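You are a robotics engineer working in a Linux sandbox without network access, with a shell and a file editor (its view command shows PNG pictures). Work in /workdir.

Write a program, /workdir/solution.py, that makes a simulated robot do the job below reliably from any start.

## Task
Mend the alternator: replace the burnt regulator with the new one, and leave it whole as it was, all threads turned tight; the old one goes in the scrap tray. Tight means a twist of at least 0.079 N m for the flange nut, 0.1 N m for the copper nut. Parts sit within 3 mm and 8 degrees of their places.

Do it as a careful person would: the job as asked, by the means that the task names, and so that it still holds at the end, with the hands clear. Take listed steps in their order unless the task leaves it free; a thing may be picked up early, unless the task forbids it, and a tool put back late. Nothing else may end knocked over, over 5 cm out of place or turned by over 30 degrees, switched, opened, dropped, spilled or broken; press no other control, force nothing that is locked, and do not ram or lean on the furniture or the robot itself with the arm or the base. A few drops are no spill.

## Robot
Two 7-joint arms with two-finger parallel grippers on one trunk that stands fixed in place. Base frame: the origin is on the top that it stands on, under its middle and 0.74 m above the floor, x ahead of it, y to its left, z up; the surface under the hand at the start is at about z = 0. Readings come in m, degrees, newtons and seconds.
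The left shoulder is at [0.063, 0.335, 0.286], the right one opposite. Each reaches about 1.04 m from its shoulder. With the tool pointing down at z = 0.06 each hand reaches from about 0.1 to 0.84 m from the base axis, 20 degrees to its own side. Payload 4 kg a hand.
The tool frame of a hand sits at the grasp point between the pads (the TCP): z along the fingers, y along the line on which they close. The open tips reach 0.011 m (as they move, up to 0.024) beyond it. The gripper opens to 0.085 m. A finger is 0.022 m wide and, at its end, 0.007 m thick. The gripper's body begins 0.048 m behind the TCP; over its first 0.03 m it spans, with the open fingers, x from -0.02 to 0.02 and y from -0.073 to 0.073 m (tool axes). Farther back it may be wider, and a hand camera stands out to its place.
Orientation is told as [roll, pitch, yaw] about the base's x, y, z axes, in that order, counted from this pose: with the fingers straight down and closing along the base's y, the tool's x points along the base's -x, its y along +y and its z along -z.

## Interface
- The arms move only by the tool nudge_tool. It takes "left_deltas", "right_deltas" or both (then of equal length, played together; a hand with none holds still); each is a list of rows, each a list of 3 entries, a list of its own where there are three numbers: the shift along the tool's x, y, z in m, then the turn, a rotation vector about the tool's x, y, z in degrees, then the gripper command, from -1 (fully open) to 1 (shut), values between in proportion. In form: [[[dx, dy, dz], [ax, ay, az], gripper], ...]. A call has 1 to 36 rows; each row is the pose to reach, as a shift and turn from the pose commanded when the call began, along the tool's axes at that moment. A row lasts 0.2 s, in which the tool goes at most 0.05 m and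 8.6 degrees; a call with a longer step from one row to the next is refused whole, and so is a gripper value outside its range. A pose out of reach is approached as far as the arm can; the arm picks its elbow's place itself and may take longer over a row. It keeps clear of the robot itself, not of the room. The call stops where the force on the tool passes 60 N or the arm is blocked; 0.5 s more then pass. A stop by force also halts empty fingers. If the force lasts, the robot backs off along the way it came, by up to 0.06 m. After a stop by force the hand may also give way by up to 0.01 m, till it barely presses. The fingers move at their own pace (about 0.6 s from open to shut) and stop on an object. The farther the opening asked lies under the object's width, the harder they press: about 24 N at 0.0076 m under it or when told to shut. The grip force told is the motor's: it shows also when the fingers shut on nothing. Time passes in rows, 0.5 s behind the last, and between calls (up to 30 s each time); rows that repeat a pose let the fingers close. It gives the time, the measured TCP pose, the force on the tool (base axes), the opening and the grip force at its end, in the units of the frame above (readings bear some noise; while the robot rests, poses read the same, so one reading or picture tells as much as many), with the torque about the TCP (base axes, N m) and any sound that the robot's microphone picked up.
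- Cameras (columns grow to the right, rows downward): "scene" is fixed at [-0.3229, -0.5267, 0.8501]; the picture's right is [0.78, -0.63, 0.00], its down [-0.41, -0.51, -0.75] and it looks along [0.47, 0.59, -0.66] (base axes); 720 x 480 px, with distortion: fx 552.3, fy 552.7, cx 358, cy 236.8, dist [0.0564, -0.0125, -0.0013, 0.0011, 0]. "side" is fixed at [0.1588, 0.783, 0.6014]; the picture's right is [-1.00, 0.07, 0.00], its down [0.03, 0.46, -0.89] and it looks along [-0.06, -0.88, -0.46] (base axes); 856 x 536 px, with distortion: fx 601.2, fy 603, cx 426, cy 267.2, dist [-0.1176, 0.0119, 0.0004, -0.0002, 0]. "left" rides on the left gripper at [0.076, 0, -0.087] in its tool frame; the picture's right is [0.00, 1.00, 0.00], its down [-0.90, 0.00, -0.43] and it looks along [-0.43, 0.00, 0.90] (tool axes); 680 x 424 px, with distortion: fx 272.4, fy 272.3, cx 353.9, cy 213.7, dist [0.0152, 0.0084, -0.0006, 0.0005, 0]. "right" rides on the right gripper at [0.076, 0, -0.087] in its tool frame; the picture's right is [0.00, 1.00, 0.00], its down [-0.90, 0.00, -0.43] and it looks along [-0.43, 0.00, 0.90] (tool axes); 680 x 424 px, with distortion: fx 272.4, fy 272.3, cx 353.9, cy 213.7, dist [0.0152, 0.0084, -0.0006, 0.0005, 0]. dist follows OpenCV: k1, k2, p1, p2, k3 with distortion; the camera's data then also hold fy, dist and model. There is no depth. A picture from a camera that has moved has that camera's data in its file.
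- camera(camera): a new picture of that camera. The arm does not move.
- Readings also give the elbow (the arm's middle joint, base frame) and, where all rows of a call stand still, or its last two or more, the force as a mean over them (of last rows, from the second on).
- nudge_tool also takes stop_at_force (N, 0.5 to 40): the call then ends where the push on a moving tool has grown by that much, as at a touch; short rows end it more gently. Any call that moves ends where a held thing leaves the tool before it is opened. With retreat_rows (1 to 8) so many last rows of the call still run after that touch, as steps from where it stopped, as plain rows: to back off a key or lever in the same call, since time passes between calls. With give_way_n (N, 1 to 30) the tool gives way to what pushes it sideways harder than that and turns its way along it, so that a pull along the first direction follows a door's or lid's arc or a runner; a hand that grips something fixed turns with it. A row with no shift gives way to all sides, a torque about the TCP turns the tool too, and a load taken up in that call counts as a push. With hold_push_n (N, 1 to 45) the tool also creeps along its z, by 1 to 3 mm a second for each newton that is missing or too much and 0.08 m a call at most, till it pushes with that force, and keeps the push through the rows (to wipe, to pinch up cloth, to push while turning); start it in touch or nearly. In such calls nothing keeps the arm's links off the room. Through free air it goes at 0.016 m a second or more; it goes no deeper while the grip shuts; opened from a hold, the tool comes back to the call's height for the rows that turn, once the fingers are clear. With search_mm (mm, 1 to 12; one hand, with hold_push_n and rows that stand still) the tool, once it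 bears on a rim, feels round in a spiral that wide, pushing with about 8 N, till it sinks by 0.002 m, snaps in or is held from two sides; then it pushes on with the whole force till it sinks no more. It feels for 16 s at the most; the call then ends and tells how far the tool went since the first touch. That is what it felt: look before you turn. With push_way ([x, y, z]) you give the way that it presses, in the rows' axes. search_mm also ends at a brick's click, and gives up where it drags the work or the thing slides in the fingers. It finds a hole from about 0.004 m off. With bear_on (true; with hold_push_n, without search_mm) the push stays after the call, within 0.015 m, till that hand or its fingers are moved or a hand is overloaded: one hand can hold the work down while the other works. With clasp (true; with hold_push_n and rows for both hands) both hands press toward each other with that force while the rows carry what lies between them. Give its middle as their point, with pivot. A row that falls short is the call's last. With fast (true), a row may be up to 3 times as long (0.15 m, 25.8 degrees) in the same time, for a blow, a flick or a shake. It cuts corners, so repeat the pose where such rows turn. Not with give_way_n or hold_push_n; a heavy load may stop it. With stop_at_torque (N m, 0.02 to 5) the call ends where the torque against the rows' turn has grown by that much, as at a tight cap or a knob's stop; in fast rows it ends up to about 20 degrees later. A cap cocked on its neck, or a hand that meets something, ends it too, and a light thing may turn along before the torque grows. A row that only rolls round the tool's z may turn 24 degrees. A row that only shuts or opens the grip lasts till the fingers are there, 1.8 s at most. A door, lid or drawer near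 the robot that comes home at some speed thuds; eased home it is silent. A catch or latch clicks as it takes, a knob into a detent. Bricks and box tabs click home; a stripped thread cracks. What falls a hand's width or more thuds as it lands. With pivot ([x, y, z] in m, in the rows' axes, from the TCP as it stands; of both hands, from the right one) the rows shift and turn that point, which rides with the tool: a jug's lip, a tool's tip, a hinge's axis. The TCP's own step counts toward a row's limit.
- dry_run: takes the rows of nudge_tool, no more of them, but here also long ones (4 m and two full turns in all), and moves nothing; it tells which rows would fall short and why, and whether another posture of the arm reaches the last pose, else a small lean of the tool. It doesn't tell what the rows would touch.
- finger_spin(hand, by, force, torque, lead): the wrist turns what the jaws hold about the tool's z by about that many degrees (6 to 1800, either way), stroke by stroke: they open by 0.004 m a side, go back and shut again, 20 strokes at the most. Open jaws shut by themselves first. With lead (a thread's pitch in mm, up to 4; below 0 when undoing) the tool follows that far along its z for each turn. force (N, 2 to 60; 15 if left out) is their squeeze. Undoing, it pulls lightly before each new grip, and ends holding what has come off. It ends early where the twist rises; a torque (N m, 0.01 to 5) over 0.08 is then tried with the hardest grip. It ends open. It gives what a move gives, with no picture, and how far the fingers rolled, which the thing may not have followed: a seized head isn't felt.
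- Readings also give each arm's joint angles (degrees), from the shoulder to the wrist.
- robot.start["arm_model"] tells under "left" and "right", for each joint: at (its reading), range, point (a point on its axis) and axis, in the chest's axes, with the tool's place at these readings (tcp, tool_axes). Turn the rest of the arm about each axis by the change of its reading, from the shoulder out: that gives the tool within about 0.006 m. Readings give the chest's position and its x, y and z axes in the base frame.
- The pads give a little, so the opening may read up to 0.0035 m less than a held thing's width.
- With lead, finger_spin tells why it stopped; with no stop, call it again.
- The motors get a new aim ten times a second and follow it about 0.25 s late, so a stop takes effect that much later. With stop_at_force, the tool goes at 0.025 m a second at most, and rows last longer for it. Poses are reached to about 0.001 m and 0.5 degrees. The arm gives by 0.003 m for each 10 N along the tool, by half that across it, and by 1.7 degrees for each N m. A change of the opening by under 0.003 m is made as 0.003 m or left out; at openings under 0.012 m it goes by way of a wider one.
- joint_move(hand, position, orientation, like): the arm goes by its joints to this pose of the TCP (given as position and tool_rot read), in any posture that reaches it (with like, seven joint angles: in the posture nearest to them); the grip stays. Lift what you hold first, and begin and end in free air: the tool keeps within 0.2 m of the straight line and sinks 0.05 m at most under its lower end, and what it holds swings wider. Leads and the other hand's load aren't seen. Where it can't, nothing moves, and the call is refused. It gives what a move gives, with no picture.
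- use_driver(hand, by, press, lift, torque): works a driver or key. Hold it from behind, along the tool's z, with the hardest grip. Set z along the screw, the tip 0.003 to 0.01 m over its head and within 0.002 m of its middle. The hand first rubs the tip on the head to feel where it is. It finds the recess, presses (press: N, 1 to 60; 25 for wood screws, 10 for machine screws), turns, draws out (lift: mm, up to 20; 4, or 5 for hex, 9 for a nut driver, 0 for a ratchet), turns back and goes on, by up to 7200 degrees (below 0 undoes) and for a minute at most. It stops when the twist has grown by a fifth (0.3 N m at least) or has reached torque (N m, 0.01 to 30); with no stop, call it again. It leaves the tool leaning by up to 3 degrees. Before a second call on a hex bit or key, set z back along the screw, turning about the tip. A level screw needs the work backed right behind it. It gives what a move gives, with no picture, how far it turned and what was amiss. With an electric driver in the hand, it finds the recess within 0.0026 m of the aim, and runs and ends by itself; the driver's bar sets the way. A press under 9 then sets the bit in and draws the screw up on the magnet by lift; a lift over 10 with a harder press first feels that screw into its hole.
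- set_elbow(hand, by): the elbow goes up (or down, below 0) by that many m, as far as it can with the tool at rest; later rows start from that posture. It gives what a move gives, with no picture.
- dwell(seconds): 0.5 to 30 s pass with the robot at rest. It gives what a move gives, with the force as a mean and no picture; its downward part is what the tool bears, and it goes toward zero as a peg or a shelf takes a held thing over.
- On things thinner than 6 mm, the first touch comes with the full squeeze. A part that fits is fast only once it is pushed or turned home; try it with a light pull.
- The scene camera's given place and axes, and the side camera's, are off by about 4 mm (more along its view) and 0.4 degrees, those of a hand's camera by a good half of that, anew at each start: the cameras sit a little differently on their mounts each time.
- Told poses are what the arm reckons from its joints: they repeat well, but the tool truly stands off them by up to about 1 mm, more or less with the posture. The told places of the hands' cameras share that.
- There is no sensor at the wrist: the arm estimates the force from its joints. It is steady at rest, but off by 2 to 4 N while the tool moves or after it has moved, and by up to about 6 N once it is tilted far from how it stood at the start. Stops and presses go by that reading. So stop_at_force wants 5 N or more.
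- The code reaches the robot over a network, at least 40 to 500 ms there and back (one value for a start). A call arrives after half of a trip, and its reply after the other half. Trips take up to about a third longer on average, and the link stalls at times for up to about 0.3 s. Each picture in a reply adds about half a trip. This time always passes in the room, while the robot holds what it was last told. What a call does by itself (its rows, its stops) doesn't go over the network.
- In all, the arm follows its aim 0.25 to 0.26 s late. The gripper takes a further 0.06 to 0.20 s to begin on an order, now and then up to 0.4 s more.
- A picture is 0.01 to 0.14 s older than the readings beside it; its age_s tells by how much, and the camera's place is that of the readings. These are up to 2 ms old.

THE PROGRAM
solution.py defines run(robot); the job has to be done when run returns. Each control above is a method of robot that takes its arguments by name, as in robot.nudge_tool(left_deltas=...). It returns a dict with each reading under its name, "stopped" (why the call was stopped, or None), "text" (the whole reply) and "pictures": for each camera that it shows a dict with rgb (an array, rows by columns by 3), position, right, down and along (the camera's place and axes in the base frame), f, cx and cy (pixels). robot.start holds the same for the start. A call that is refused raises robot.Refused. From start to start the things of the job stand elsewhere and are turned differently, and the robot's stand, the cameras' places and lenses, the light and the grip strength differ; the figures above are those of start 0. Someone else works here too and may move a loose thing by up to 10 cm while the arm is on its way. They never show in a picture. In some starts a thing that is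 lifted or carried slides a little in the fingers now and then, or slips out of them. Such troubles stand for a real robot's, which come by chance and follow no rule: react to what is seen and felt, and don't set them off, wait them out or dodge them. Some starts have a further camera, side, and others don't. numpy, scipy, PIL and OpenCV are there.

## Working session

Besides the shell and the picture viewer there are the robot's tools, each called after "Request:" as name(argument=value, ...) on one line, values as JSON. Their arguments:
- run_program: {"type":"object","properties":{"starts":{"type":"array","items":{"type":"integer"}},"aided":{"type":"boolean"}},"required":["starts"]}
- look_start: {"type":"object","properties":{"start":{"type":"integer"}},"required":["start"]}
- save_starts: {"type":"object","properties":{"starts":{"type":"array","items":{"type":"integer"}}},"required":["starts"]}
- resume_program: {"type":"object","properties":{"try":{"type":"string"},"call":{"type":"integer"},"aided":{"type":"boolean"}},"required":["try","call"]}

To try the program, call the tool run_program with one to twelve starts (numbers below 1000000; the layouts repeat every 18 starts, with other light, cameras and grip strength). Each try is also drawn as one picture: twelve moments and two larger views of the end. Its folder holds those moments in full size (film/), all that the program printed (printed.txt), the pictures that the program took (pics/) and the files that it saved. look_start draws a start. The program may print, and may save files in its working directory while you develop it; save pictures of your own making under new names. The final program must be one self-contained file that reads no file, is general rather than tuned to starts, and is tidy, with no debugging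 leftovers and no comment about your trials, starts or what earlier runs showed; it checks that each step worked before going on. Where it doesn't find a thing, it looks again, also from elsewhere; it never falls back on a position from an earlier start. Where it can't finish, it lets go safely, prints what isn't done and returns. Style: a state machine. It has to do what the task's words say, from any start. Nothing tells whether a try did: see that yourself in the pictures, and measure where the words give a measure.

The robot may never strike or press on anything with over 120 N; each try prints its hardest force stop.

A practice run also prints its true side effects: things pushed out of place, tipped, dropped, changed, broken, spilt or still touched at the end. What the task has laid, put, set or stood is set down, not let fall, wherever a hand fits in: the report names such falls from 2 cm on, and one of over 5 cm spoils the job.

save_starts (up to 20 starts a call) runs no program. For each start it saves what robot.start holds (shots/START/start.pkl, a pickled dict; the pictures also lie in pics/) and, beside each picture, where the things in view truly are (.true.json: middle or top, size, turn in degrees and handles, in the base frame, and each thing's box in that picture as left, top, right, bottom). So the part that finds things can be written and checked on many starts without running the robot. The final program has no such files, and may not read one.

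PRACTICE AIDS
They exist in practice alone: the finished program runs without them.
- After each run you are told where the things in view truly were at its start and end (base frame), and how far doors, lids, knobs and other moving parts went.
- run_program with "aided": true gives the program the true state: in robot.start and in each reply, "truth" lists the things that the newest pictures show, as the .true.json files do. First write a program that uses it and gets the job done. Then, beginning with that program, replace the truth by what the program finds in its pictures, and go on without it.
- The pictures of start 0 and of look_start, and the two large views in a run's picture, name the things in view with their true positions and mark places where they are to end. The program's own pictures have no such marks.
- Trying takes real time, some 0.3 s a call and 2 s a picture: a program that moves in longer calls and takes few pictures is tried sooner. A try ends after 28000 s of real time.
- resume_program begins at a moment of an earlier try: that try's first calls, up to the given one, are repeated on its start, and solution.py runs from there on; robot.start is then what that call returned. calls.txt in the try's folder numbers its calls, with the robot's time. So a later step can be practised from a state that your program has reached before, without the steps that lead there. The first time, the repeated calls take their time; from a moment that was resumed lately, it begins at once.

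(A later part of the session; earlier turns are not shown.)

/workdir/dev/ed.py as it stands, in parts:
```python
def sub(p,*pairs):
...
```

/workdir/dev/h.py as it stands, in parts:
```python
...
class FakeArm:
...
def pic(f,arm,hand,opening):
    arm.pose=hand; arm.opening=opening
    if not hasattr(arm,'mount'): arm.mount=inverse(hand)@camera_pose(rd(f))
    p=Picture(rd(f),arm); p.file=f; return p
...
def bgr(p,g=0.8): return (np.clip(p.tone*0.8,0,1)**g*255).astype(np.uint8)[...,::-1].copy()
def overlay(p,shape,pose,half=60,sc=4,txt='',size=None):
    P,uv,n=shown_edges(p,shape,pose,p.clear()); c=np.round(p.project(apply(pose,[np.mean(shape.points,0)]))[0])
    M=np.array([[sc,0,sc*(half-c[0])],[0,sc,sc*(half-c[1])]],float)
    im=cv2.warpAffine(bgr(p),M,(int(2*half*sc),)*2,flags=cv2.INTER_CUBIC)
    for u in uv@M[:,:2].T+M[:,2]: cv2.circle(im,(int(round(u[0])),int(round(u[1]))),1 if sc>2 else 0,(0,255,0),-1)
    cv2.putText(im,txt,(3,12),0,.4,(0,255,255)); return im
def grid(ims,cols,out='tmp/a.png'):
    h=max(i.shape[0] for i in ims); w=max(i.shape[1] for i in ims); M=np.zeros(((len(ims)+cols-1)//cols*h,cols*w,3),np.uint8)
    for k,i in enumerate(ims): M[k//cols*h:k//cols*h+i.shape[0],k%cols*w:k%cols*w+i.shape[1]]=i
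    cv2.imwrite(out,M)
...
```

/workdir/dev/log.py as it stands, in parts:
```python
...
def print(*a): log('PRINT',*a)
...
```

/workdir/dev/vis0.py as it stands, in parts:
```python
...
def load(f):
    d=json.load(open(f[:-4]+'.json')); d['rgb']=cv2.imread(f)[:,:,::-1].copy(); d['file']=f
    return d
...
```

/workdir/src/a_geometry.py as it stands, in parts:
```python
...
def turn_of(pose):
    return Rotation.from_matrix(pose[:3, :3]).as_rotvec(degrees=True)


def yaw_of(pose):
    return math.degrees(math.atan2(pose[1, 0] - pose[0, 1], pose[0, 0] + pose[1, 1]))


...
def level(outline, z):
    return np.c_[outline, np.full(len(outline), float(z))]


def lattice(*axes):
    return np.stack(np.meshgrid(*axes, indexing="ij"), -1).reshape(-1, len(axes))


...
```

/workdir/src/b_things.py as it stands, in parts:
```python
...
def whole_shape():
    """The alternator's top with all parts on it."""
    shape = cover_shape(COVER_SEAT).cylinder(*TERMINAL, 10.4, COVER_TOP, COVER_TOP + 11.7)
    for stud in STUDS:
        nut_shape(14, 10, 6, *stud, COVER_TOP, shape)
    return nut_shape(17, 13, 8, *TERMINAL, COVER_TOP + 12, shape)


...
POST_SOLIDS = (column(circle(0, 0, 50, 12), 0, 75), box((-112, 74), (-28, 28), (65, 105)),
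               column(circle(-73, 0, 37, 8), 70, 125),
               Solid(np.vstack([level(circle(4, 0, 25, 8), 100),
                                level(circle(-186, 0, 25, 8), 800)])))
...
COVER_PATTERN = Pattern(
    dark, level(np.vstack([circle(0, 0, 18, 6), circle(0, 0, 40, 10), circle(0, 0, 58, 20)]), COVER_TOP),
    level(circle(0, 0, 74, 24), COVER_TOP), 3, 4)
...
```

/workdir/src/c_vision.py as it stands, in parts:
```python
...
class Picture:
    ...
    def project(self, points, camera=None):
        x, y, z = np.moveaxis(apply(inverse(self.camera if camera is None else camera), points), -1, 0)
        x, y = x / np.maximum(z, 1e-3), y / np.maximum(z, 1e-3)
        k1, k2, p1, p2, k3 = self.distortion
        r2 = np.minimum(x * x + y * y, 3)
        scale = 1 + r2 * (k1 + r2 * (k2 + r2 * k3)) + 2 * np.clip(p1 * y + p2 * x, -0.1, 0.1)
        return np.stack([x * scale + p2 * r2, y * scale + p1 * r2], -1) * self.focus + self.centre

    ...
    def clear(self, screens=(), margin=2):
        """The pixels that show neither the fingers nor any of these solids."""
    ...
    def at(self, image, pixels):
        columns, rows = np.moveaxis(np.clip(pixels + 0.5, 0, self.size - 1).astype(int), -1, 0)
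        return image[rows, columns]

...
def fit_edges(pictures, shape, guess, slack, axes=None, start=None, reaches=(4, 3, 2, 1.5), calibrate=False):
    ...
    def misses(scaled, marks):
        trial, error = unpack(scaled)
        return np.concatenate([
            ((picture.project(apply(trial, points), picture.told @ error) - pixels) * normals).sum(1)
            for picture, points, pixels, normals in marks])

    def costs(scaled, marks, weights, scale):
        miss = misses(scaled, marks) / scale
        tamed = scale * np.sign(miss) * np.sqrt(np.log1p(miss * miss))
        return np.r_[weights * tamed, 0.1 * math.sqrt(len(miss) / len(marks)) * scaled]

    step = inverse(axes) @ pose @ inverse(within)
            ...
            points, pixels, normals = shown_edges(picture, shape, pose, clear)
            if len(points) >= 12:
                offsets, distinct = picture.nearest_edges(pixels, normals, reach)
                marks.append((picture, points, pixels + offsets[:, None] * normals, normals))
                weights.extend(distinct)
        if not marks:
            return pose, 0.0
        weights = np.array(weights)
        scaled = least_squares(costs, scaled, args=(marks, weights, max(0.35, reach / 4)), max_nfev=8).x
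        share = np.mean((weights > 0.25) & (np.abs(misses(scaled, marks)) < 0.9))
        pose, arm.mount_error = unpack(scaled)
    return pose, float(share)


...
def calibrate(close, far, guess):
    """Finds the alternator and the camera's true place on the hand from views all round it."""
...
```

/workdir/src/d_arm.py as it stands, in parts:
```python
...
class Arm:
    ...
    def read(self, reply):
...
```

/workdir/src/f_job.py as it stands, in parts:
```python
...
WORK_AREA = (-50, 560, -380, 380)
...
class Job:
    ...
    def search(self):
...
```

```bash
cd /workdir; cat dev/l.sh dev/sum.sh dev/ed.py dev/h.py; cat runs/025_start23/log.txt | cut -c1-220 | grep -v "^  [0-9]" | head -80
```

```text
#!/bin/bash
# l.sh RUN from to : compact log between two call numbers
awk -v a=$2 -v b=$3 '/^  [0-9]+ /{n=$1} n>=a&&n<=b&&!/ pic$/' /workdir/runs/$1/log.txt | sed 's/ q=\[[^]]*\]//; s/ Tz=[-0-9.]*//; s/ gf=[0-9.]*//; s/  */ /g; s/\[ /[/g; s/, /,/g' | cut -c1-${4:-170}
#!/bin/bash
# sum.sh NNN : notable events of each try
for r in /workdir/runs/$1_*; do echo "== ${r##*_} gf=$(grep -o 'gf=[0-9.]*' $r/log.txt | cut -c4- | sort -n | tail -1) $(grep '^END' $r/log.txt)"; awk '/^STATE/{s=$0} /^(PRINT|MOVED|SEARCH|Traceback|[A-Za-z]*Error|NOTE [A-Z])|thud|crack|left the|slip.* out/{if($0!~/is mended/)print "  " substr(s,7,index(s," t ")-7) " :: " substr($0,1,170)}' $r/log.txt | head -${2:-6}; done
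def sub(p,*pairs):
    p='/workdir/'+p; s=open(p).read()
    for a,b in pairs:
        if isinstance(a,tuple):
            i=s.index(a[0]); j=s.index(a[1],i); s=s[:i]+b+s[j:]
        else:
            assert s.count(a)==1,(p,a,s.count(a)); s=s.replace(a,b)
    open(p,'w').write(s)
import json,glob,os,sys,time
for f in sorted(glob.glob('/workdir/src/[a-z]_*.py')): exec(compile(open(f).read(),f,'exec'))
np.set_printoptions(precision=2,suppress=True,linewidth=160)
class FakeArm:
    def __init__(s): s.mount_error=np.eye(4)
def rd(f):
    d=json.load(open(f[:-4]+'.json')); d['rgb']=cv2.imread(f)[:,:,::-1].copy(); return d
def pic(f,arm,hand,opening):
    arm.pose=hand; arm.opening=opening
    if not hasattr(arm,'mount'): arm.mount=inverse(hand)@camera_pose(rd(f))
    p=Picture(rd(f),arm); p.file=f; return p
def handpose(p,rpy): return motion(1000*np.array(p),Rotation.from_euler('xyz',rpy,degrees=True).as_rotvec(degrees=True))@frame(yaw=180)
def oldpics(run,arm):
    import re
    L=[l for l in open(run+'/log.txt') if ' p=[' in l]; fs=sorted(glob.glob(run+'/pics/*_left.png'))[1:]
    out=[]
    for l,f in zip(L,fs):
        m=re.search(r'p=(\[.*?\]).*rot=(\[.*?\]).* w=(\S+)',l); out.append(pic(f,arm,handpose(eval(m[1]),eval(m[2])),1000*float(m[3])))
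    return out
def bgr(p,g=0.8): return (np.clip(p.tone*0.8,0,1)**g*255).astype(np.uint8)[...,::-1].copy()
def overlay(p,shape,pose,half=60,sc=4,txt='',size=None):
    P,uv,n=shown_edges(p,shape,pose,p.clear()); c=np.round(p.project(apply(pose,[np.mean(shape.points,0)]))[0])
    M=np.array([[sc,0,sc*(half-c[0])],[0,sc,sc*(half-c[1])]],float)
    im=cv2.warpAffine(bgr(p),M,(int(2*half*sc),)*2,flags=cv2.INTER_CUBIC)
    for u in uv@M[:,:2].T+M[:,2]: cv2.circle(im,(int(round(u[0])),int(round(u[1]))),1 if sc>2 else 0,(0,255,0),-1)
    cv2.putText(im,txt,(3,12),0,.4,(0,255,255)); return im
def grid(ims,cols,out='tmp/a.png'):
    h=max(i.shape[0] for i in ims); w=max(i.shape[1] for i in ims); M=np.zeros(((len(ims)+cols-1)//cols*h,cols*w,3),np.uint8)
    for k,i in enumerate(ims): M[k//cols*h:k//cols*h+i.shape[0],k%cols*w:k%cols*w+i.shape[1]]=i
    cv2.imwrite(out,M)
def tpose(t):
    c=1000*np.array(t.get('centre',t.get('top'))); dx={'new regulator':6.4,'burnt regulator':6.4,'slip ring guard':2.5}.get(t['name'],0)
    return frame(c[0],c[1],1000*t.get('foot_top_z',[0])[0],t['yaw']+90)@frame(dx)
def err(a,b,m=360): return np.r_[(a-b)[:3,3],(yaw_of(a)-yaw_of(b)+m/2)%m-m/2].round(1)
import pickle
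KIND={'copper nut':COPPER_NUT,'flange nut':FLANGE_NUT,'insulating bush':BUSH,'alternator cover':COVER,'slip ring guard':GUARD,'burnt regulator':REGULATOR,'new regulator':REGULATOR}
def labelled(run,pred=lambda d:True):
    D=pickle.load(open(run+'/pics.pkl','rb')); fs=sorted(f for f in glob.glob(run+'/pics/*.png') if not os.path.basename(f).startswith('000'))
    assert len(fs)==len(D),(run,len(fs),len(D))
    M={}
    for side in {d['side'] for d in D}:
        ms=[inverse(d['hand'])@camera_pose(json.load(open(f[:-4]+'.json'))) for d,f in zip(D,fs) if d['side']==side and d['place']!='HAND']
        v=np.median([np.r_[m[:3,3],turn_of(inverse(ms[0])@m)] for m in ms],0); M[side]=motion(v[:3],turn_of(ms[0]@motion(turn=v[3:])))
    for d,f in zip(D,fs):
        d['file']=f; d['run']=run; d['mount']=M[d['side']]; d['hand']=camera_pose(json.load(open(f[:-4]+'.json')))@inverse(d['mount'])
        if d['part'] and d['place']!='UNKNOWN' and pred(d):
            d['exp']=d['hand']@inverse(d['grip']) if d['place']=='HAND' else d['alt']@d['seat'] if d['place']=='SEAT' else d['pose']
            ts=[t for t in d['truth'] or [] if t['name']==d['part']]
            d['t']=min(ts,key=lambda t:np.linalg.norm(1000*np.array(t['centre'])-d['exp'][:3,3])) if ts else None
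            d['true']=tpose(d['t']) if ts else None
            yield d
def dpic(d):
    a=FakeArm(); a.mount_error=d['error']; a.mount=d['mount']; return pic(d['file'],a,d['hand'],d['opening'])
STATE SURVEY None call 0 t 0 cpu 0
    find dark 4 [202.  18.   0.   0.] 0.6
    find red 4 [475.  65.   0. -10.] 0.71
PRINT survey: the alternator is not seen well
STATE BACK_OFF None call 27 t 43 cpu 4
STATE SURVEY None call 27 t 43 cpu 4
    find dark 4 [203.  19.   0.   0.] 0.59
    find red 4 [417.5 372.5   0.   39. ] 0.01
    find red 5 [417.5 372.5   0.   39. ] 0.01
    find red 6 [417.5 372.5   0.   39. ] 0.01
    find red 7 [190. 375.   0. -43.] 0.01
    find red 8 [392.5 385.    0.   37. ] 0.01
    find red 9 [397.5 380.    0.   41. ] 0.01
    find red 10 [397.5 380.    0.   41. ] 0.01
    find red 11 [397.5 380.    0.   41. ] 0.01
    find red 12 [397.5 380.    0.   41. ] 0.01
PRINT survey: the leaflet is not to be seen
STATE BACK_OFF None call 63 t 114 cpu 37
STATE SURVEY None call 63 t 114 cpu 37
    find dark 4 [203.  19.   0.   0.] 0.59
    find red 4 [407.5 380.    0.   42. ] 0.01
    find red 5 [407.5 380.    0.   42. ] 0.01
    find red 6 [407.5 380.    0.   42. ] 0.01
    find red 7 [402.5 380.    0.   38. ] 0.01
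    find red 8 [402.5 380.    0.   38. ] 0.01
    find red 9 [407.5 382.5   0.   41. ] 0.01
    find red 10 [407.5 382.5   0.   41. ] 0.01
    find red 11 [407.5 382.5   0.   41. ] 0.01
    find red 12 [405.  382.5   0.   41. ] 0.01
PRINT survey: the leaflet is not to be seen
STATE BACK_OFF None call 99 t 184 cpu 68
STATE SURVEY None call 99 t 184 cpu 68
    find dark 4 [203.  19.   0.   0.] 0.59
    find red 4 [392.5 377.5   0.   41. ] 0.01
    find red 5 [392.5 377.5   0.   41. ] 0.01
    find red 6 [392.5 377.5   0.   41. ] 0.01
    find red 7 [392.5 372.5   0.   34. ] 0.01
    find red 8 [407.5 385.    0.   42. ] 0.01
    find red 9 [412.5 382.5   0.   42. ] 0.01
    find red 10 [412.5 382.5   0.   42. ] 0.01
    find red 11 [412.5 382.5   0.   42. ] 0.01
    find red 12 [412.5 382.5   0.   42. ] 0.01
PRINT survey: the leaflet is not to be seen
STATE BACK_OFF None call 135 t 258 cpu 98
STATE SURVEY None call 135 t 258 cpu 98
    find dark 4 [204.  20.   0.   0.] 0.58
    find red 4 [197.5  37.5   0.    2. ] 0.01
    find red 5 [197.5  37.5   0.    2. ] 0.01
    find red 6 [200.   42.5   0.   14. ] 0.01
    find red 7 [200.   32.5   0.   14. ] 0.01
  dry left hand would fall short: row 2 (row 2: joint 1 at its end (1 is at the shoulder); short by 0.022 m and 1.0 degrees; another posture of the arm reaches the last pose)
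  dry left hand would fall short: row 2 (row 2: joint 1 at its end (1 is at the shoulder); short by 0.022 m and 1.0 degrees; another posture of the arm reaches the last pose)
  dry left hand would fall short: row 2 (row 2: joint 1 at its end (1 is at the shoulder); short by 0.022 m and 1.0 degrees; another posture of the arm reaches the last pose)
  dry left hand would fall short: row 2 (row 2: joint 1 at its end (1 is at the shoulder); short by 0.022 m and 1.0 degrees; another posture of the arm reaches the last pose)
  dry left hand would fall short: row 2 (row 2: joint 1 at its end (1 is at the shoulder); short by 0.022 m and 1.0 degrees; another posture of the arm reaches the last pose)
  dry left hand would fall short: row 2 (row 2: joint 1 at its end (1 is at the shoulder); short by 0.022 m and 1.0 degrees; another posture of the arm reaches the last pose)
PRINT survey: there is no clear way for the arm
STATE BACK_OFF None call 164 t 300 cpu 108
STATE SURVEY None call 164 t 300 cpu 108
  dry left hand would fall short: row 2 (row 2: joint 1 at its end (1 is at the shoulder); short by 0.022 m and 1.0 degrees; another posture of the arm reaches the last pose)
  dry left hand would fall short: row 2 (row 2: joint 1 at its end (1 is at the shoulder); short by 0.022 m and 1.0 degrees; another posture of the arm reaches the last pose)
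  dry left hand would fall short: row 2 (row 2: joint 1 at its end (1 is at the shoulder); short by 0.022 m and 1.0 degrees; another posture of the arm reaches the last pose)
  dry left hand would fall short: row 2 (row 2: joint 1 at its end (1 is at the shoulder); short by 0.022 m and 1.0 degrees; another posture of the arm reaches the last pose)
  dry left hand would fall short: row 2 (row 2: joint 1 at its end (1 is at the shoulder); short by 0.022 m and 1.0 degrees; another posture of the arm reaches the last pose)
  dry left hand would fall short: row 2 (row 2: joint 1 at its end (1 is at the shoulder); short by 0.022 m and 1.0 degrees; another posture of the arm reaches the last pose)
PRINT survey: there is no clear way for the arm
STATE BACK_OFF None call 170 t 300 cpu 108
STATE SURVEY None call 170 t 300 cpu 108
  dry left hand would fall short: row 2 (row 2: joint 1 at its end (1 is at the shoulder); short by 0.022 m and 1.0 degrees; another posture of the arm reaches the last pose)
  dry left hand would fall short: row 2 (row 2: joint 1 at its end (1 is at the shoulder); short by 0.022 m and 1.0 degrees; another posture of the arm reaches the last pose)
  dry left hand would fall short: row 2 (row 2: joint 1 at its end (1 is at the shoulder); short by 0.022 m and 1.0 degrees; another posture of the arm reaches the last pose)
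  dry left hand would fall short: row 2 (row 2: joint 1 at its end (1 is at the shoulder); short by 0.022 m and 1.0 degrees; another posture of the arm reaches the last pose)
  dry left hand would fall short: row 2 (row 2: joint 1 at its end (1 is at the shoulder); short by 0.022 m and 1.0 degrees; another posture of the arm reaches the last pose)
  dry left hand would fall short: row 2 (row 2: joint 1 at its end (1 is at the shoulder); short by 0.022 m and 1.0 degrees; another posture of the arm reaches the last pose)
PRINT survey: there is no clear way for the arm
STATE BACK_OFF None call 176 t 300 cpu 108
STATE SURVEY None call 176 t 300 cpu 108
  dry left hand would fall short: row 2 (row 2: joint 1 at its end (1 is at the shoulder); short by 0.022 m and 1.0 degrees; another posture of the arm reaches the last pose)
  dry left hand would fall short: row 2 (row 2: joint 1 at its end (1 is at the shoulder); short by 0.022 m and 1.0 degrees; another posture of the arm reaches the last pose)
  dry left hand would fall short: row 2 (row 2: joint 1 at its end (1 is at the shoulder); short by 0.022 m and 1.0 degrees; another posture of the arm reaches the last pose)
```

```bash
cd /workdir; grep -h DROP runs/025_*/log.txt | cut -c1-200 | sort | head -100
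```

```text
DROP alternator cover [ 244. -240.] ([0.244, -0.24, 0.024], -103.0, 0)
DROP alternator cover [288. 204.] ([0.277, 0.229, 0.024], -58.0, 0)
DROP alternator cover [296. 220.] ([0.291, 0.245, 0.024], -59.0, 0)
DROP alternator cover [320. 300.] ([0.32, 0.301, 0.024], -30.0, 0)
DROP alternator cover [320. 312.] ([0.321, 0.312, 0.024], -28.0, 0)
DROP alternator cover [320. 320.] ([0.319, 0.319, 0.024], -29.0, 0)
DROP alternator cover [320. 320.] ([0.329, 0.347, 0.024], -32.0, 0)
DROP alternator cover [396. 340.] None
DROP burnt regulator [ 132. -200.] None
DROP burnt regulator [ 156. -212.] ([0.152, -0.395, 0.012], 1.0, 0)
DROP burnt regulator [ 208. -308.] ([0.448, -0.4, 0.012], 100.0, 0)
DROP burnt regulator [ 212. -328.] ([0.17, -0.414, 0.012], -170.0, 168)
DROP burnt regulator [ 228. -304.] ([0.236, -0.403, 0.012], -88.0, 0)
DROP burnt regulator [ 424. -240.] ([0.375, -0.143, 0.014], -102.0, 178)
DROP burnt regulator [ 432. -220.] ([0.534, -0.182, 0.012], 11.0, 168)
DROP burnt regulator [304.  68.] ([0.303, 0.101, 0.012], -14.0, 180)
DROP copper nut [ 328. -148.] ([0.368, -0.377, 0.007], -163.0, 105)
DROP copper nut [ 336. -196.] ([0.304, -0.06, 0.005], -111.0, 0)
DROP copper nut [ 348. -184.] ([0.613, -0.321, 0.005], 57.0, 0)
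DROP copper nut [272. 176.] ([0.437, 0.37, 0.005], 59.0, 0)
DROP copper nut [284. 164.] ([0.296, 0.319, 0.007], 125.0, 105)
DROP copper nut [288. 152.] ([0.192, 0.115, 0.013], 165.0, 103)
DROP copper nut [328. 100.] ([0.246, 0.037, 0.011], -95.0, 0)
DROP copper nut [332.  68.] ([0.238, -0.004, 0.011], -80.0, 180)
DROP copper nut [332. 100.] ([0.316, 0.305, 0.005], -70.0, 180)
DROP flange nut [  60. -208.] ([-0.005, -0.17, 0.006], -59.0, 105)
DROP flange nut [  68. -104.] ([0.174, -0.02, 0.165], -90.0, 0)
DROP flange nut [  72. -108.] ([0.012, -0.28, 0.006], -77.0, 103)
DROP flange nut [  80. -180.] ([0.013, -0.153, 0.006], 142.0, 103)
DROP flange nut [ 100. -208.] ([0.18, -0.141, 0.01], -90.0, 99)
DROP flange nut [ 112. -192.] ([0.122, -0.133, 0.004], 12.0, 0)
DROP flange nut [ 324. -120.] ([0.174, -0.02, 0.165], -90.0, 0)
DROP flange nut [ 324. -120.] ([0.292, -0.206, 0.004], 47.0, 0)
DROP flange nut [ 332. -176.] ([0.174, -0.02, 0.165], -90.0, 0)
DROP flange nut [280.  76.] ([0.361, 0.03, 0.004], -172.0, 0)
DROP flange nut [288. 204.] None
DROP flange nut [328.  32.] None
DROP flange nut [328.  44.] ([0.201, 0.009, 0.01], 74.0, 180)
DROP flange nut [328. 104.] ([0.18, -0.141, 0.01], -90.0, 99)
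DROP flange nut [328. 128.] ([0.174, 0.03, 0.165], -90.0, 0)
DROP flange nut [332. 152.] None
DROP insulating bush [ 328. -148.] ([0.189, -0.189, 0.01], -47.0, 0)
DROP insulating bush [ 336. -196.] ([0.312, -0.111, 0.011], -10.0, 90)
DROP insulating bush [ 348. -184.] ([0.357, -0.203, 0.006], -95.0, 0)
DROP insulating bush [272. 176.] ([0.253, 0.183, 0.011], 111.0, 90)
DROP insulating bush [288. 152.] None
DROP insulating bush [328. 100.] ([0.326, -0.013, 0.006], 140.0, 180)
DROP insulating bush [332.  68.] ([0.297, 0.184, 0.006], -165.0, 0)
DROP insulating bush [332. 100.] None
DROP new regulator [  28. -184.] None
DROP new regulator [  32. -136.] ([0.418, -0.087, -0.728], -91.0, 180)
DROP new regulator [  96. -192.] ([0.113, -0.169, 0.012], -47.0, 180)
DROP new regulator [ 132. -208.] ([0.179, -0.115, 0.012], 25.0, 180)
DROP new regulator [ 200. -320.] ([0.184, -0.292, 0.012], 175.0, 0)
DROP new regulator [ 208. -308.] ([0.286, -0.422, 0.012], 139.0, 180)
DROP new regulator [ 232. -328.] ([0.336, -0.396, 0.012], 105.0, 0)
DROP slip ring guard [  96. -196.] ([0.066, -0.181, 0.012], 110.0, 180)
DROP slip ring guard [ 332. -164.] ([0.244, -0.421, 0.015], 114.0, 90)
DROP slip ring guard [ 340. -252.] ([0.308, -0.361, 0.015], 3.0, 90)
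DROP slip ring guard [ 356. -192.] None
DROP slip ring guard [ 60. -96.] ([0.068, -0.008, 0.015], -153.0, 90)
DROP slip ring guard [292.  92.] ([0.342, 0.18, 0.012], -48.0, 180)
DROP slip ring guard [336.  20.] ([0.336, -0.041, 0.009], 105.0, 61)
DROP slip ring guard [336. -20.] None
```

```bash
cd /workdir; cat > dev/s1.py <<'EOF'
exec(open('/workdir/dev/h.py').read())
run=sys.argv[1]
D=pickle.load(open(run+'/pics.pkl','rb')); fs=sorted(f for f in glob.glob(run+'/pics/*.png') if not os.path.basename(f).startswith('000'))
a=FakeArm(); a.mount=D[0]['mount']
P=[pic(f,a,d['hand'],d['opening']) for d,f in zip(D[:8],fs)]
guess,sc=search(P[:4],COVER_PATTERN,WORK_AREA,POST_SOLIDS); print(guess[:2,3],sc)
pose,share=calibrate(P[4:8],[P[0],P[3]],guess); print(pose[:3,3],yaw_of(pose),share,a.mount_error[:3,3],turn_of(a.mount_error))
print([ (t['name'],t['centre'],t['yaw']) for t in D[7]['truth'] if 'cover' in t['name']])
grid([overlay(p,whole_shape(),pose,half=110,sc=2) for p in P[4:8]+[P[0],P[3]]],3)
EOF
python3 dev/s1.py runs/025_start23
```

```text
[202.  18.] 0.5970725
[199.6   23.03   0.  ] -1.9999999999999918 0.28797638217928073 [-0.83  0.78  0.37] [0. 0. 0.]
[('alternator cover', [0.2, 0.02, 0.153], -90.0)]
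```

View /workdir/tmp/a.png

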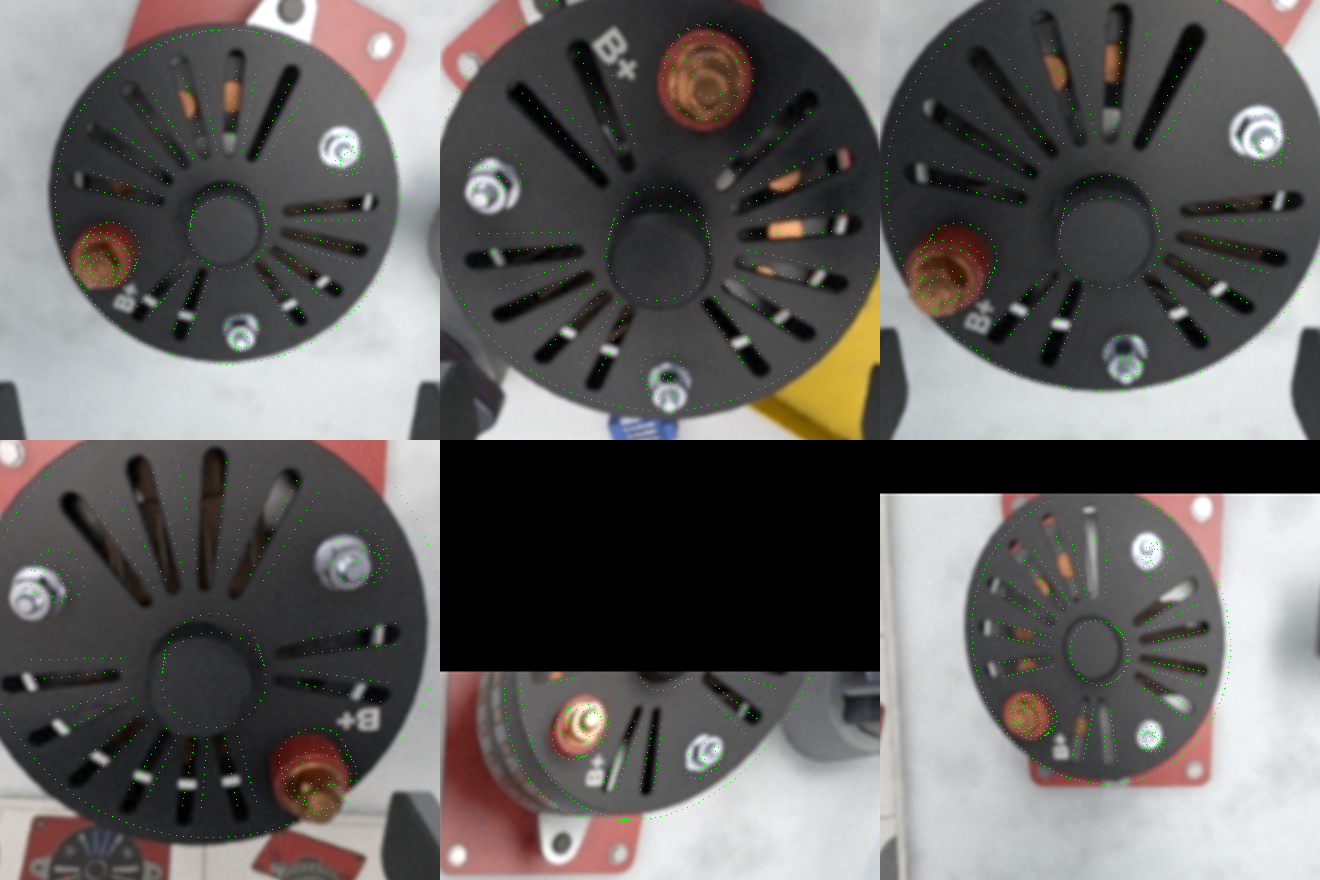

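```bash
cd /workdir; python3 - <<'EOF'
import sys; sys.path.insert(0,'dev')
from ed import sub
sub('src/c_vision.py',
("""    def costs(scaled, marks, weights, scale):
        miss = misses(scaled, marks) / scale
        tamed = scale * np.sign(miss) * np.sqrt(np.log1p(miss * miss))
        return np.r_[weights * tamed, 0.1 * math.sqrt(len(miss) / len(marks)) * scaled]
""","""    def costs(change, scaled, marks, weights, scale):
        miss = misses(scaled + change, marks) / scale
        tamed = scale * np.sign(miss) * np.sqrt(np.log1p(miss * miss))
        return np.r_[weights * tamed, 0.1 * math.sqrt(len(miss) / len(marks)) * (scaled + change)]
"""),
("""        scaled = least_squares(costs, scaled, args=(marks, weights, max(0.35, reach / 4)), max_nfev=8).x
""","""        scaled += least_squares(costs, np.zeros(len(scaled)), max_nfev=8,
                                args=(scaled, marks, weights, max(0.35, reach / 4))).x
"""))
EOF
python3 dev/s1.py runs/025_start23; cat dev/v8.py | head -40; cat dev/v11.py
```

```text
[202.  18.] 0.5970725
[200.49  20.61   0.  ] -0.05856408850730736 0.8221440173253926 [ 0.99 -1.23  2.07] [-0.15  0.04  0.08]
[('alternator cover', [0.2, 0.02, 0.153], -90.0)]
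exec(open('dev/h.py').read())
# in hand and on seat: bias from the nuts, then 5-dof sight; negatives
R=collections.defaultdict(list); NEG=collections.defaultdict(list)
SEATS={'copper nut':[frame(*TERMINAL,173)],'insulating bush':[frame(*TERMINAL,161)],'flange nut':[frame(*s,161) for s in STUDS],'slip ring guard':[frame(z=134)],'alternator cover':[frame(z=129)],'new regulator':[frame(-26.4,0,134)]}
def seat_slack(k): return (0.4,0.4,2.5,0,0,0) if k.symmetry<360 else (0.7,0.7,2,2,2,4)
for run in sorted(glob.glob(sys.argv[1])):
  if not os.path.exists(run+'/pics.pkl'): continue
  D=list(labelled(run,lambda d:d['state']!='SEARCH' and d['side']=='left' and d['n']<400)); B=[]
  for d in D:
    if d['state']=='TAKE_OFF' and 'nut' in d['part']:
      p=dpic(d); k=KIND[d['part']]; q=sight(p,k,p.hand@inverse(k.grasps[0].pose),(1,1,0,0,0,0),p.hand); B.append((inverse(p.hand)@q)[:2,3])
  b=np.median(B,0)
  for d in D:
    if d['true'] is None or d['state']=='INSPECT': continue
    k=KIND[d['part']]; p=dpic(d); m=p.arm.mount; p.arm.mount_error=inverse(m)@frame(*-b)@m@p.arm.mount_error
    if d['place']=='HAND':
      ax=p.hand@frame(z=-18); g=d['exp']
      q=sight(p,k,g,(1.5,0.2,1.5,0,0,0) if k.symmetry<360 else (1.5,0.3,1.5,2,4,4),ax)
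      e=ax[:3,:3].T@(q-g)[:3,3]; t=ax[:3,:3].T@Rotation.from_matrix(q[:3,:3]@g[:3,:3].T).as_rotvec(degrees=True)
      dy=wrap(yaw_of(d['true'])-yaw_of(g)) if k.symmetry==360 else 0
      R[d['part'],'HAND'].append([*e,t[0],t[1],t[2]-dy,*SEEN[-1]])
      if d['t']['tilt']>1 or abs(dy)>2: print(run[9:],d['n'],d['part'],e.round(1),t.round(1),'true',d['t']['tilt'],round(dy,1))
    if d['place']=='SEAT':
      g=d['exp']; q=sight(p,k,g,seat_slack(k)); e=inverse(g)@q; dy=wrap(yaw_of(d['true'])-yaw_of(g)) if k.symmetry==360 else 0
      R[d['part'],'SEAT'].append([*e[:3,3],*(turn_of(e)-(0,0,dy)),*SEEN[-1]])
      order=['new regulator','slip ring guard','alternator cover','flange nut','insulating bush','copper nut']; i=order.index(d['part'])
      for nm in order[i+1:i+2]+(['insulating bush'] if i==2 else []):
        for s in SEATS[nm]: sight(p,KIND[nm],d['alt']@s,seat_slack(KIND[nm])); NEG[nm].append(SEEN[-1])
for n,v in sorted(R.items()):
    v=np.array(v); print(n,len(v),'mean',v.mean(0)[:6].round(1),'sd',v.std(0)[:6].round(1),'min',v.min(0)[6:],round(v[:,6:].sum(1).min(),2))
for n,v in NEG.items(): v=np.array(v); print('neg',n,v.max(0),v.sum(1).max().round(2))
exec(open('dev/h.py').read())
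R=collections.defaultdict(list); ims=[]
for run in sorted(glob.glob(sys.argv[1])):
  if not os.path.exists(run+'/pics.pkl'): continue
  D=[d for d in labelled(run,lambda d:d['place']=='SEAT' and d['n']<400 and d['part']!='copper nut')]
  for d in D:
    p=dpic(d); parts=[Part(t['name'],KIND[t['name']],None,Place.LOOSE,tpose(t)) for t in d['truth'] if t['name'] in KIND]
    b=Bench(parts); b.alternator,b.leaflet,b.tray=d['alt'],d['leaflet'],d['tray']
    for part in parts:
      if part.kind in(COVER,REGULATOR) or part.pose[2,3]>20: continue
      if not p.at(p.clear(margin=8),p.project(part.pose[None,:3,3]))[0]: continue
      t0=time.time(); G=b.ground(part,p.eye,134 if d['part'] in('new regulator','slip ring guard') else 161)
      if np.linalg.norm(G[:,:2]-part.pose[:2,3],axis=1).min()>2: continue
      F=scan(p,part.kind,G); rank=[i for i,f in enumerate(F) if apart(f,part.pose)<6]
      R[part.name].append(rank[0] if rank else -1)
      if rank[:1]!=[0]:
        print(run[9:],d['n'],part.name,'rank',rank[:1],len(F),[float(x) for x in SEEN[-1]],round(p.pixel_at(part.pose),1),F[0][:3,3].round(),flush=True)
        ims+=[overlay(p,part.kind.shape,part.pose,25,4,'true'),overlay(p,part.kind.shape,F[0],25,4,'best')]
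for n,v in R.items(): print(n,v)
grid(ims[:32],8)
```

```bash
cd /workdir; grep -n "STATE\|PRINT\|DROP" runs/025_start32/log.txt | head -40; grep -n "force" runs/025_start32/log.txt | cut -c1-260 | head
```

```text
1:STATE SURVEY None call 0 t 0 cpu 1
26:STATE TAKE_OFF copper nut call 28 t 45 cpu 14
57:STATE PUT_ASIDE copper nut call 58 t 154 cpu 14
72:DROP copper nut [284. 164.] ([0.296, 0.319, 0.007], 125.0, 105)
73:STATE TAKE_OFF insulating bush call 79 t 195 cpu 15
78:STATE PUT_ASIDE insulating bush call 84 t 204 cpu 15
86:PRINT insulating bush: the arm has not got there (stopped in row 16 (left hand): the arm was blocked (hand on something outside); the commanded pose is now the measured one)
88:STATE BACK_OFF insulating bush call 96 t 221 cpu 15
91:STATE SEARCH insulating bush call 98 t 223 cpu 15
93:PRINT insulating bush: the arm has not got there (None)
95:STATE BACK_OFF insulating bush call 100 t 227 cpu 15
98:STATE SEARCH insulating bush call 102 t 229 cpu 15
100:PRINT insulating bush: the arm has not got there (stopped in row 18 (left hand): the force on the tool passed its limit at 60 N (the readings are from after the stop); the commanded pose is now the measured one)
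102:STATE BACK_OFF insulating bush call 104 t 233 cpu 15
105:STATE SEARCH insulating bush call 106 t 235 cpu 15
110:PRINT insulating bush: the arm has not got there (stopped in row 16 (left hand): the force on the tool passed its limit at 60 N (the readings are from after the stop); the commanded pose is now the measured one)
112:STATE BACK_OFF insulating bush call 111 t 248 cpu 15
115:STATE SEARCH insulating bush call 113 t 250 cpu 15
120:PRINT insulating bush: the arm has not got there (stopped in row 17 (left hand): the force on the tool passed its limit at 60 N (the readings are from after the stop); the commanded pose is now the measured one)
122:STATE BACK_OFF insulating bush call 118 t 262 cpu 15
125:STATE SEARCH insulating bush call 120 t 264 cpu 15
130:PRINT insulating bush: the arm has not got there (stopped in row 17 (left hand): the force on the tool passed its limit at 60 N (the readings are from after the stop); the commanded pose is now the measured one)
132:STATE BACK_OFF insulating bush call 125 t 276 cpu 15
135:STATE SEARCH insulating bush call 127 t 278 cpu 15
137:PRINT insulating bush: the arm has not got there (stopped in row 8 (left hand): the force on the tool passed its limit at 60 N (the readings are from after the stop); the commanded pose is now the measured one)
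139:STATE BACK_OFF insulating bush call 129 t 281 cpu 15
142:STATE SEARCH insulating bush call 131 t 283 cpu 15
144:PRINT insulating bush: the arm has not got there (stopped in row 5 (left hand): the force on the tool passed its limit at 60 N (the readings are from after the stop); the commanded pose is now the measured one)
146:STATE BACK_OFF insulating bush call 133 t 284 cpu 15
149:STATE SEARCH insulating bush call 135 t 286 cpu 15
151:PRINT insulating bush: the arm has not got there (None)
155:PRINT Letting go: the arm has not got there (None)
156:PRINT Not done: the new regulator is not in its place; the copper nut is not in its place; the insulating bush is not in its place; the burnt regulator is not in the scrap tray
99:  104 [233] l 20 [518.9 468.3 350.6  16.7] w=44.7 gf=0.1 F=[0.0, -0.8, -0.6] Tz=-0.09 q=[-159, -30, -108, 77, -34, 86, 30] T abs [588. 480.  -3. -76.] tilt 90 stopped in row 18 (left hand): the force on the tool passed its limit at 60 N (the readings are fr
100:PRINT insulating bush: the arm has not got there (stopped in row 18 (left hand): the force on the tool passed its limit at 60 N (the readings are from after the stop); the commanded pose is now the measured one)
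109:  111 [248] l 19 [515.2 462.5 389.1  14. ] w=44.7 gf=0.0 F=[1.3, 0.3, 0.4] Tz=-0.18 q=[-157, -30, -104, 71, -33, 93, 31] T abs [588. 480.  -3. -76.] tilt 90 stopped in row 16 (left hand): the force on the tool passed its limit at 60 N (the readings are fro
110:PRINT insulating bush: the arm has not got there (stopped in row 16 (left hand): the force on the tool passed its limit at 60 N (the readings are from after the stop); the commanded pose is now the measured one)
119:  118 [262] l 19 [518.8 468.3 333.1  16.2] w=44.7 gf=0.1 F=[-0.3, -0.7, 0.8] Tz=-0.04 q=[-157, -32, -104, 80, -36, 85, 33] T abs [588. 480.  -3. -76.] tilt 90 stopped in row 17 (left hand): the force on the tool passed its limit at 60 N (the readings are f
120:PRINT insulating bush: the arm has not got there (stopped in row 17 (left hand): the force on the tool passed its limit at 60 N (the readings are from after the stop); the commanded pose is now the measured one)
129:  125 [276] l 19 [518.5 465.6 342.4  15.4] w=44.7 gf=0.1 F=[1.0, 1.7, -0.6] Tz=-0.16 q=[-20, 17, -4, 80, 1, 74, 1] T abs [588. 480.  -3. -76.] tilt 90 stopped in row 17 (left hand): the force on the tool passed its limit at 60 N (the readings are from afte
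130:PRINT insulating bush: the arm has not got there (stopped in row 17 (left hand): the force on the tool passed its limit at 60 N (the readings are from after the stop); the commanded pose is now the measured one)
136:  129 [281] l 8 [517.3 462.5 276.5  16.2] w=44.7 gf=0.1 F=[0.7, 0.4, 0.3] Tz=-0.05 q=[-20, 19, -3, 89, 0, 64, 0] T abs [588. 480.  -3. -76.] tilt 90 stopped in row 8 (left hand): the force on the tool passed its limit at 60 N (the readings are from after t
137:PRINT insulating bush: the arm has not got there (stopped in row 8 (left hand): the force on the tool passed its limit at 60 N (the readings are from after the stop); the commanded pose is now the measured one)
```

```bash
cd /workdir; dev/l.sh 025_start32 84 104 220; ls runs/025_start32/film runs/025_start32/pics | head -60
```

```text
 84 [204] l 8 [184.5 150.1 219.1 -59.8] w=20.8 F=[0.7,1.3,-1.3] T [0.4 0.2 -26.1 59.8] tilt 0 
STATE PUT_ASIDE insulating bush call 84 t 204 cpu 15
 86 [207] l 8 [284. 164.6 230.1 -29.9] w=20.8 F=[0.2,0.6,0.5] T [0.6 0.8 -26.1 59.9] tilt 0 
 88 [210] l 9 [283.3 163.8 230.1 -29.7] w=20.8 F=[-3.5,2.6,2.9] T [0.6 -14.7 -25.8 76.7] tilt 68 
 89 [210] l 1 [283.3 163.8 230.1 -29.7] w=44.7 F=[-3.6,2.7,3.0] T abs [327. 380. -1. -134.] tilt 117 ['heard: thud']
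 91 [216] l 10 [284.1 163.9 229.9 -30.1] w=44.7 F=[1.1,0.2,-0.9] T abs [588. 480. -3. -76.] tilt 90 
 93 [217] l 5 [230.7 204.1 220.1 -36.2] w=44.7 F=[2.2,0.7,1.1] T abs [588. 480. -3. -76.] tilt 90 
 96 [221] l 19 [497.2 399.6 245.2 11.5] w=44.7 F=[1.4,-2.2,1.3] T abs [588. 480. -3. -76.] tilt 90 stopped in row 16 (left hand): the arm was blocked (hand on something outside); the commanded pose is now the measured on
PRINT insulating bush: the arm has not got there (stopped in row 16 (left hand): the arm was blocked (hand on something outside); the commanded pose is now the measured one)
NOTE LOOSE [([0.588,0.48,0.01],-166.0,90)]
STATE BACK_OFF insulating bush call 96 t 221 cpu 15
 97 [222] l 1 [495.6 398.4 245. 11.9] w=44.7 F=[1.0,0.5,-0.1] T abs [588. 480. -3. -76.] tilt 90 
 98 [223] l 4 [495.1 399.5 286.6 12.2] w=44.7 F=[-6.8,0.8,-6.2] T abs [588. 480. -3. -76.] tilt 90 
STATE SEARCH insulating bush call 98 t 223 cpu 15
 100 [227] l 15 [285.9 131.2 411.7 -39.2] w=44.7 F=[1.7,-0.6,-1.1] T abs [588. 480. -3. -76.] tilt 90 
PRINT insulating bush: the arm has not got there (None)
NOTE UNKNOWN [([0.588,0.48,0.01],-166.0,90)]
STATE BACK_OFF insulating bush call 100 t 227 cpu 15
 101 [228] l 1 [285.8 131.1 411.6 -39.2] w=44.7 F=[1.8,-0.7,-1.1] T abs [588. 480. -3. -76.] tilt 90 
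 102 [229] l 4 [286.1 131.4 456.6 -39.2] w=44.7 F=[0.8,-0.4,-1.2] T abs [588. 480. -3. -76.] tilt 90 
STATE SEARCH insulating bush call 102 t 229 cpu 15
 104 [233] l 20 [518.9 468.3 350.6 16.7] w=44.7 F=[0.0,-0.8,-0.6] T abs [588. 480. -3. -76.] tilt 90 stopped in row 18 (left hand): the force on the tool passed its limit at 60 N (the readings are from after the stop); t
PRINT insulating bush: the arm has not got there (stopped in row 18 (left hand): the force on the tool passed its limit at 60 N (the readings are from after the stop); the commanded pose is now the measured one)
NOTE UNKNOWN [([0.588,0.48,0.01],-166.0,90)]
STATE BACK_OFF insulating bush call 104 t 233 cpu 15
runs/025_start32/film:
00_0s.png
01_22s.png
02_36s.png
03_61s.png
04_89s.png
05_107s.png
06_137s.png
07_159s.png
08_192s.png
09_227s.png
10_254s.png
11_294s.png

runs/025_start32/pics:
000_left.json
000_left.png
000_right.json
000_right.png
000_scene.json
000_scene.png
000_side.json
000_side.png
009_left.json
009_left.png
012_left.json
012_left.png
016_left.json
016_left.png
019_left.json
019_left.png
023_left.json
023_left.png
027_left.json
027_left.png
030_left.json
030_left.png
034_left.json
034_left.png
075_left.json
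075_left.png
087_left.json
087_left.png
090_left.json
090_left.png
100_left.json
100_left.png
117_left.json
117_left.png
```

View /workdir/runs/025_start32/film.png

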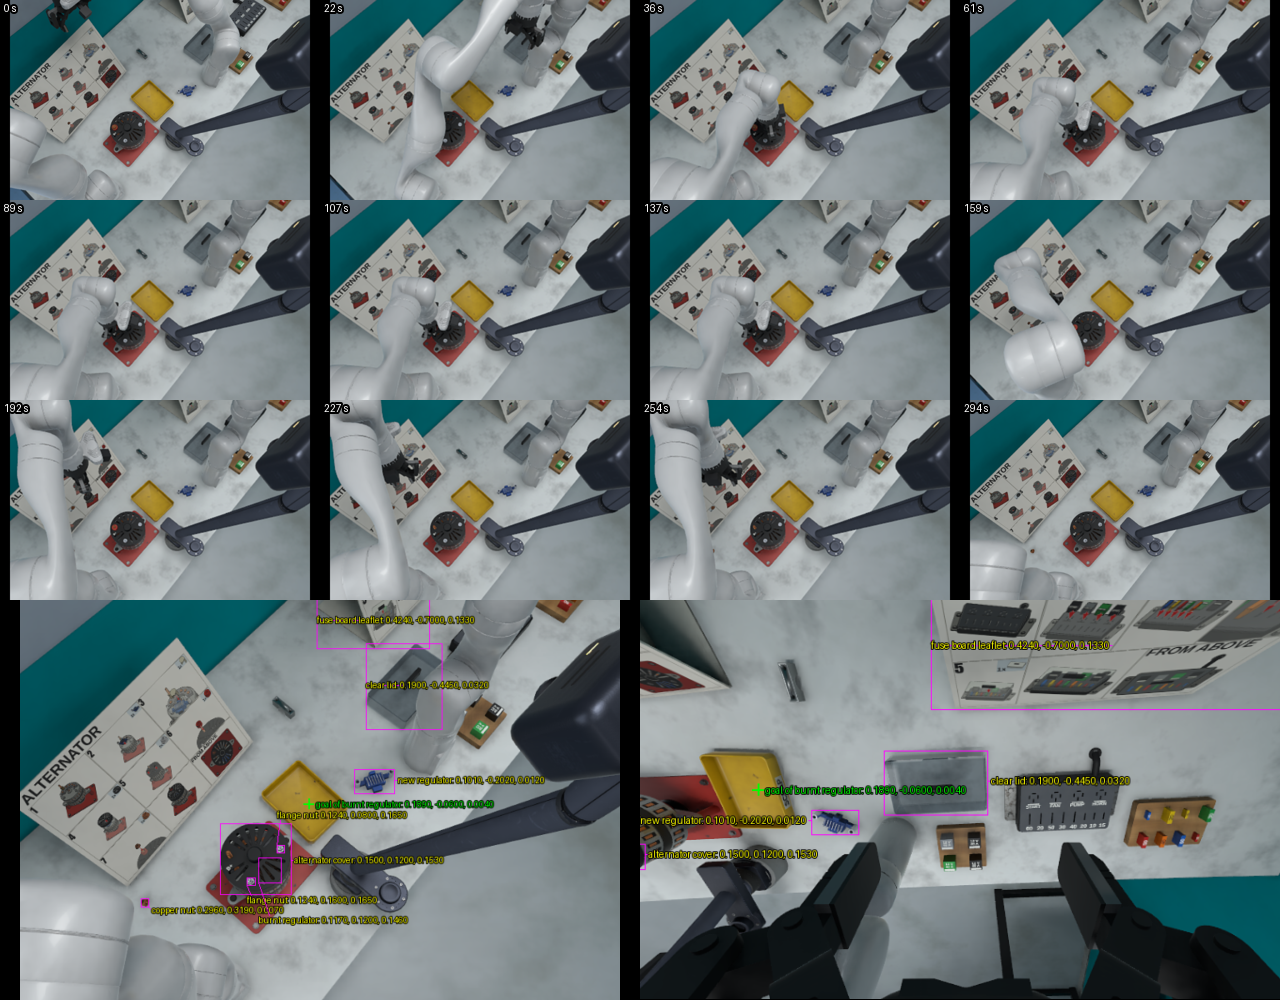

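```bash
cd /workdir; cat > dev/s2.py <<'EOF'
exec(open('/workdir/dev/h.py').read())
ims=[]
for run in sorted(glob.glob('runs/024_*'))[:8]:
    D=pickle.load(open(run+'/pics.pkl','rb')); fs=sorted(f for f in glob.glob(run+'/pics/*.png') if not os.path.basename(f).startswith('000'))
    a=FakeArm(); a.mount=D[0]['mount']; a.mount_error=D[9]['error']; alt=D[9]['alt']
    P=[pic(f,a,d['hand'],d['opening']) for d,f in zip(D[:4],fs)]
    xs=np.arange(-100,800,2.5); ys=np.arange(-750,750,2.5); pts=level(lattice(xs,ys),0)
    M=np.zeros((len(pts),3),np.uint8)
    for p in [P[3],P[2],P[0],P[1]]:
        px=p.project(pts); ok=p.at(p.clear(),px); M[ok]=p.at(bgr(p),px)[ok]
    M=M.reshape(len(xs),len(ys),3)[::-1,::-1].copy()
    for dx in (400,450,500): 
        r=int((800-alt[0,3]-dx)/2.5); M[r,::6]=(0,0,255)
    cv2.putText(M,run[9:]+' %d %d'%tuple(alt[:2,3]),(3,12),0,.4,(0,255,255)); ims.append(M)
grid(ims,2)
EOF
python3 dev/s2.py
```

```text
(no output)
```

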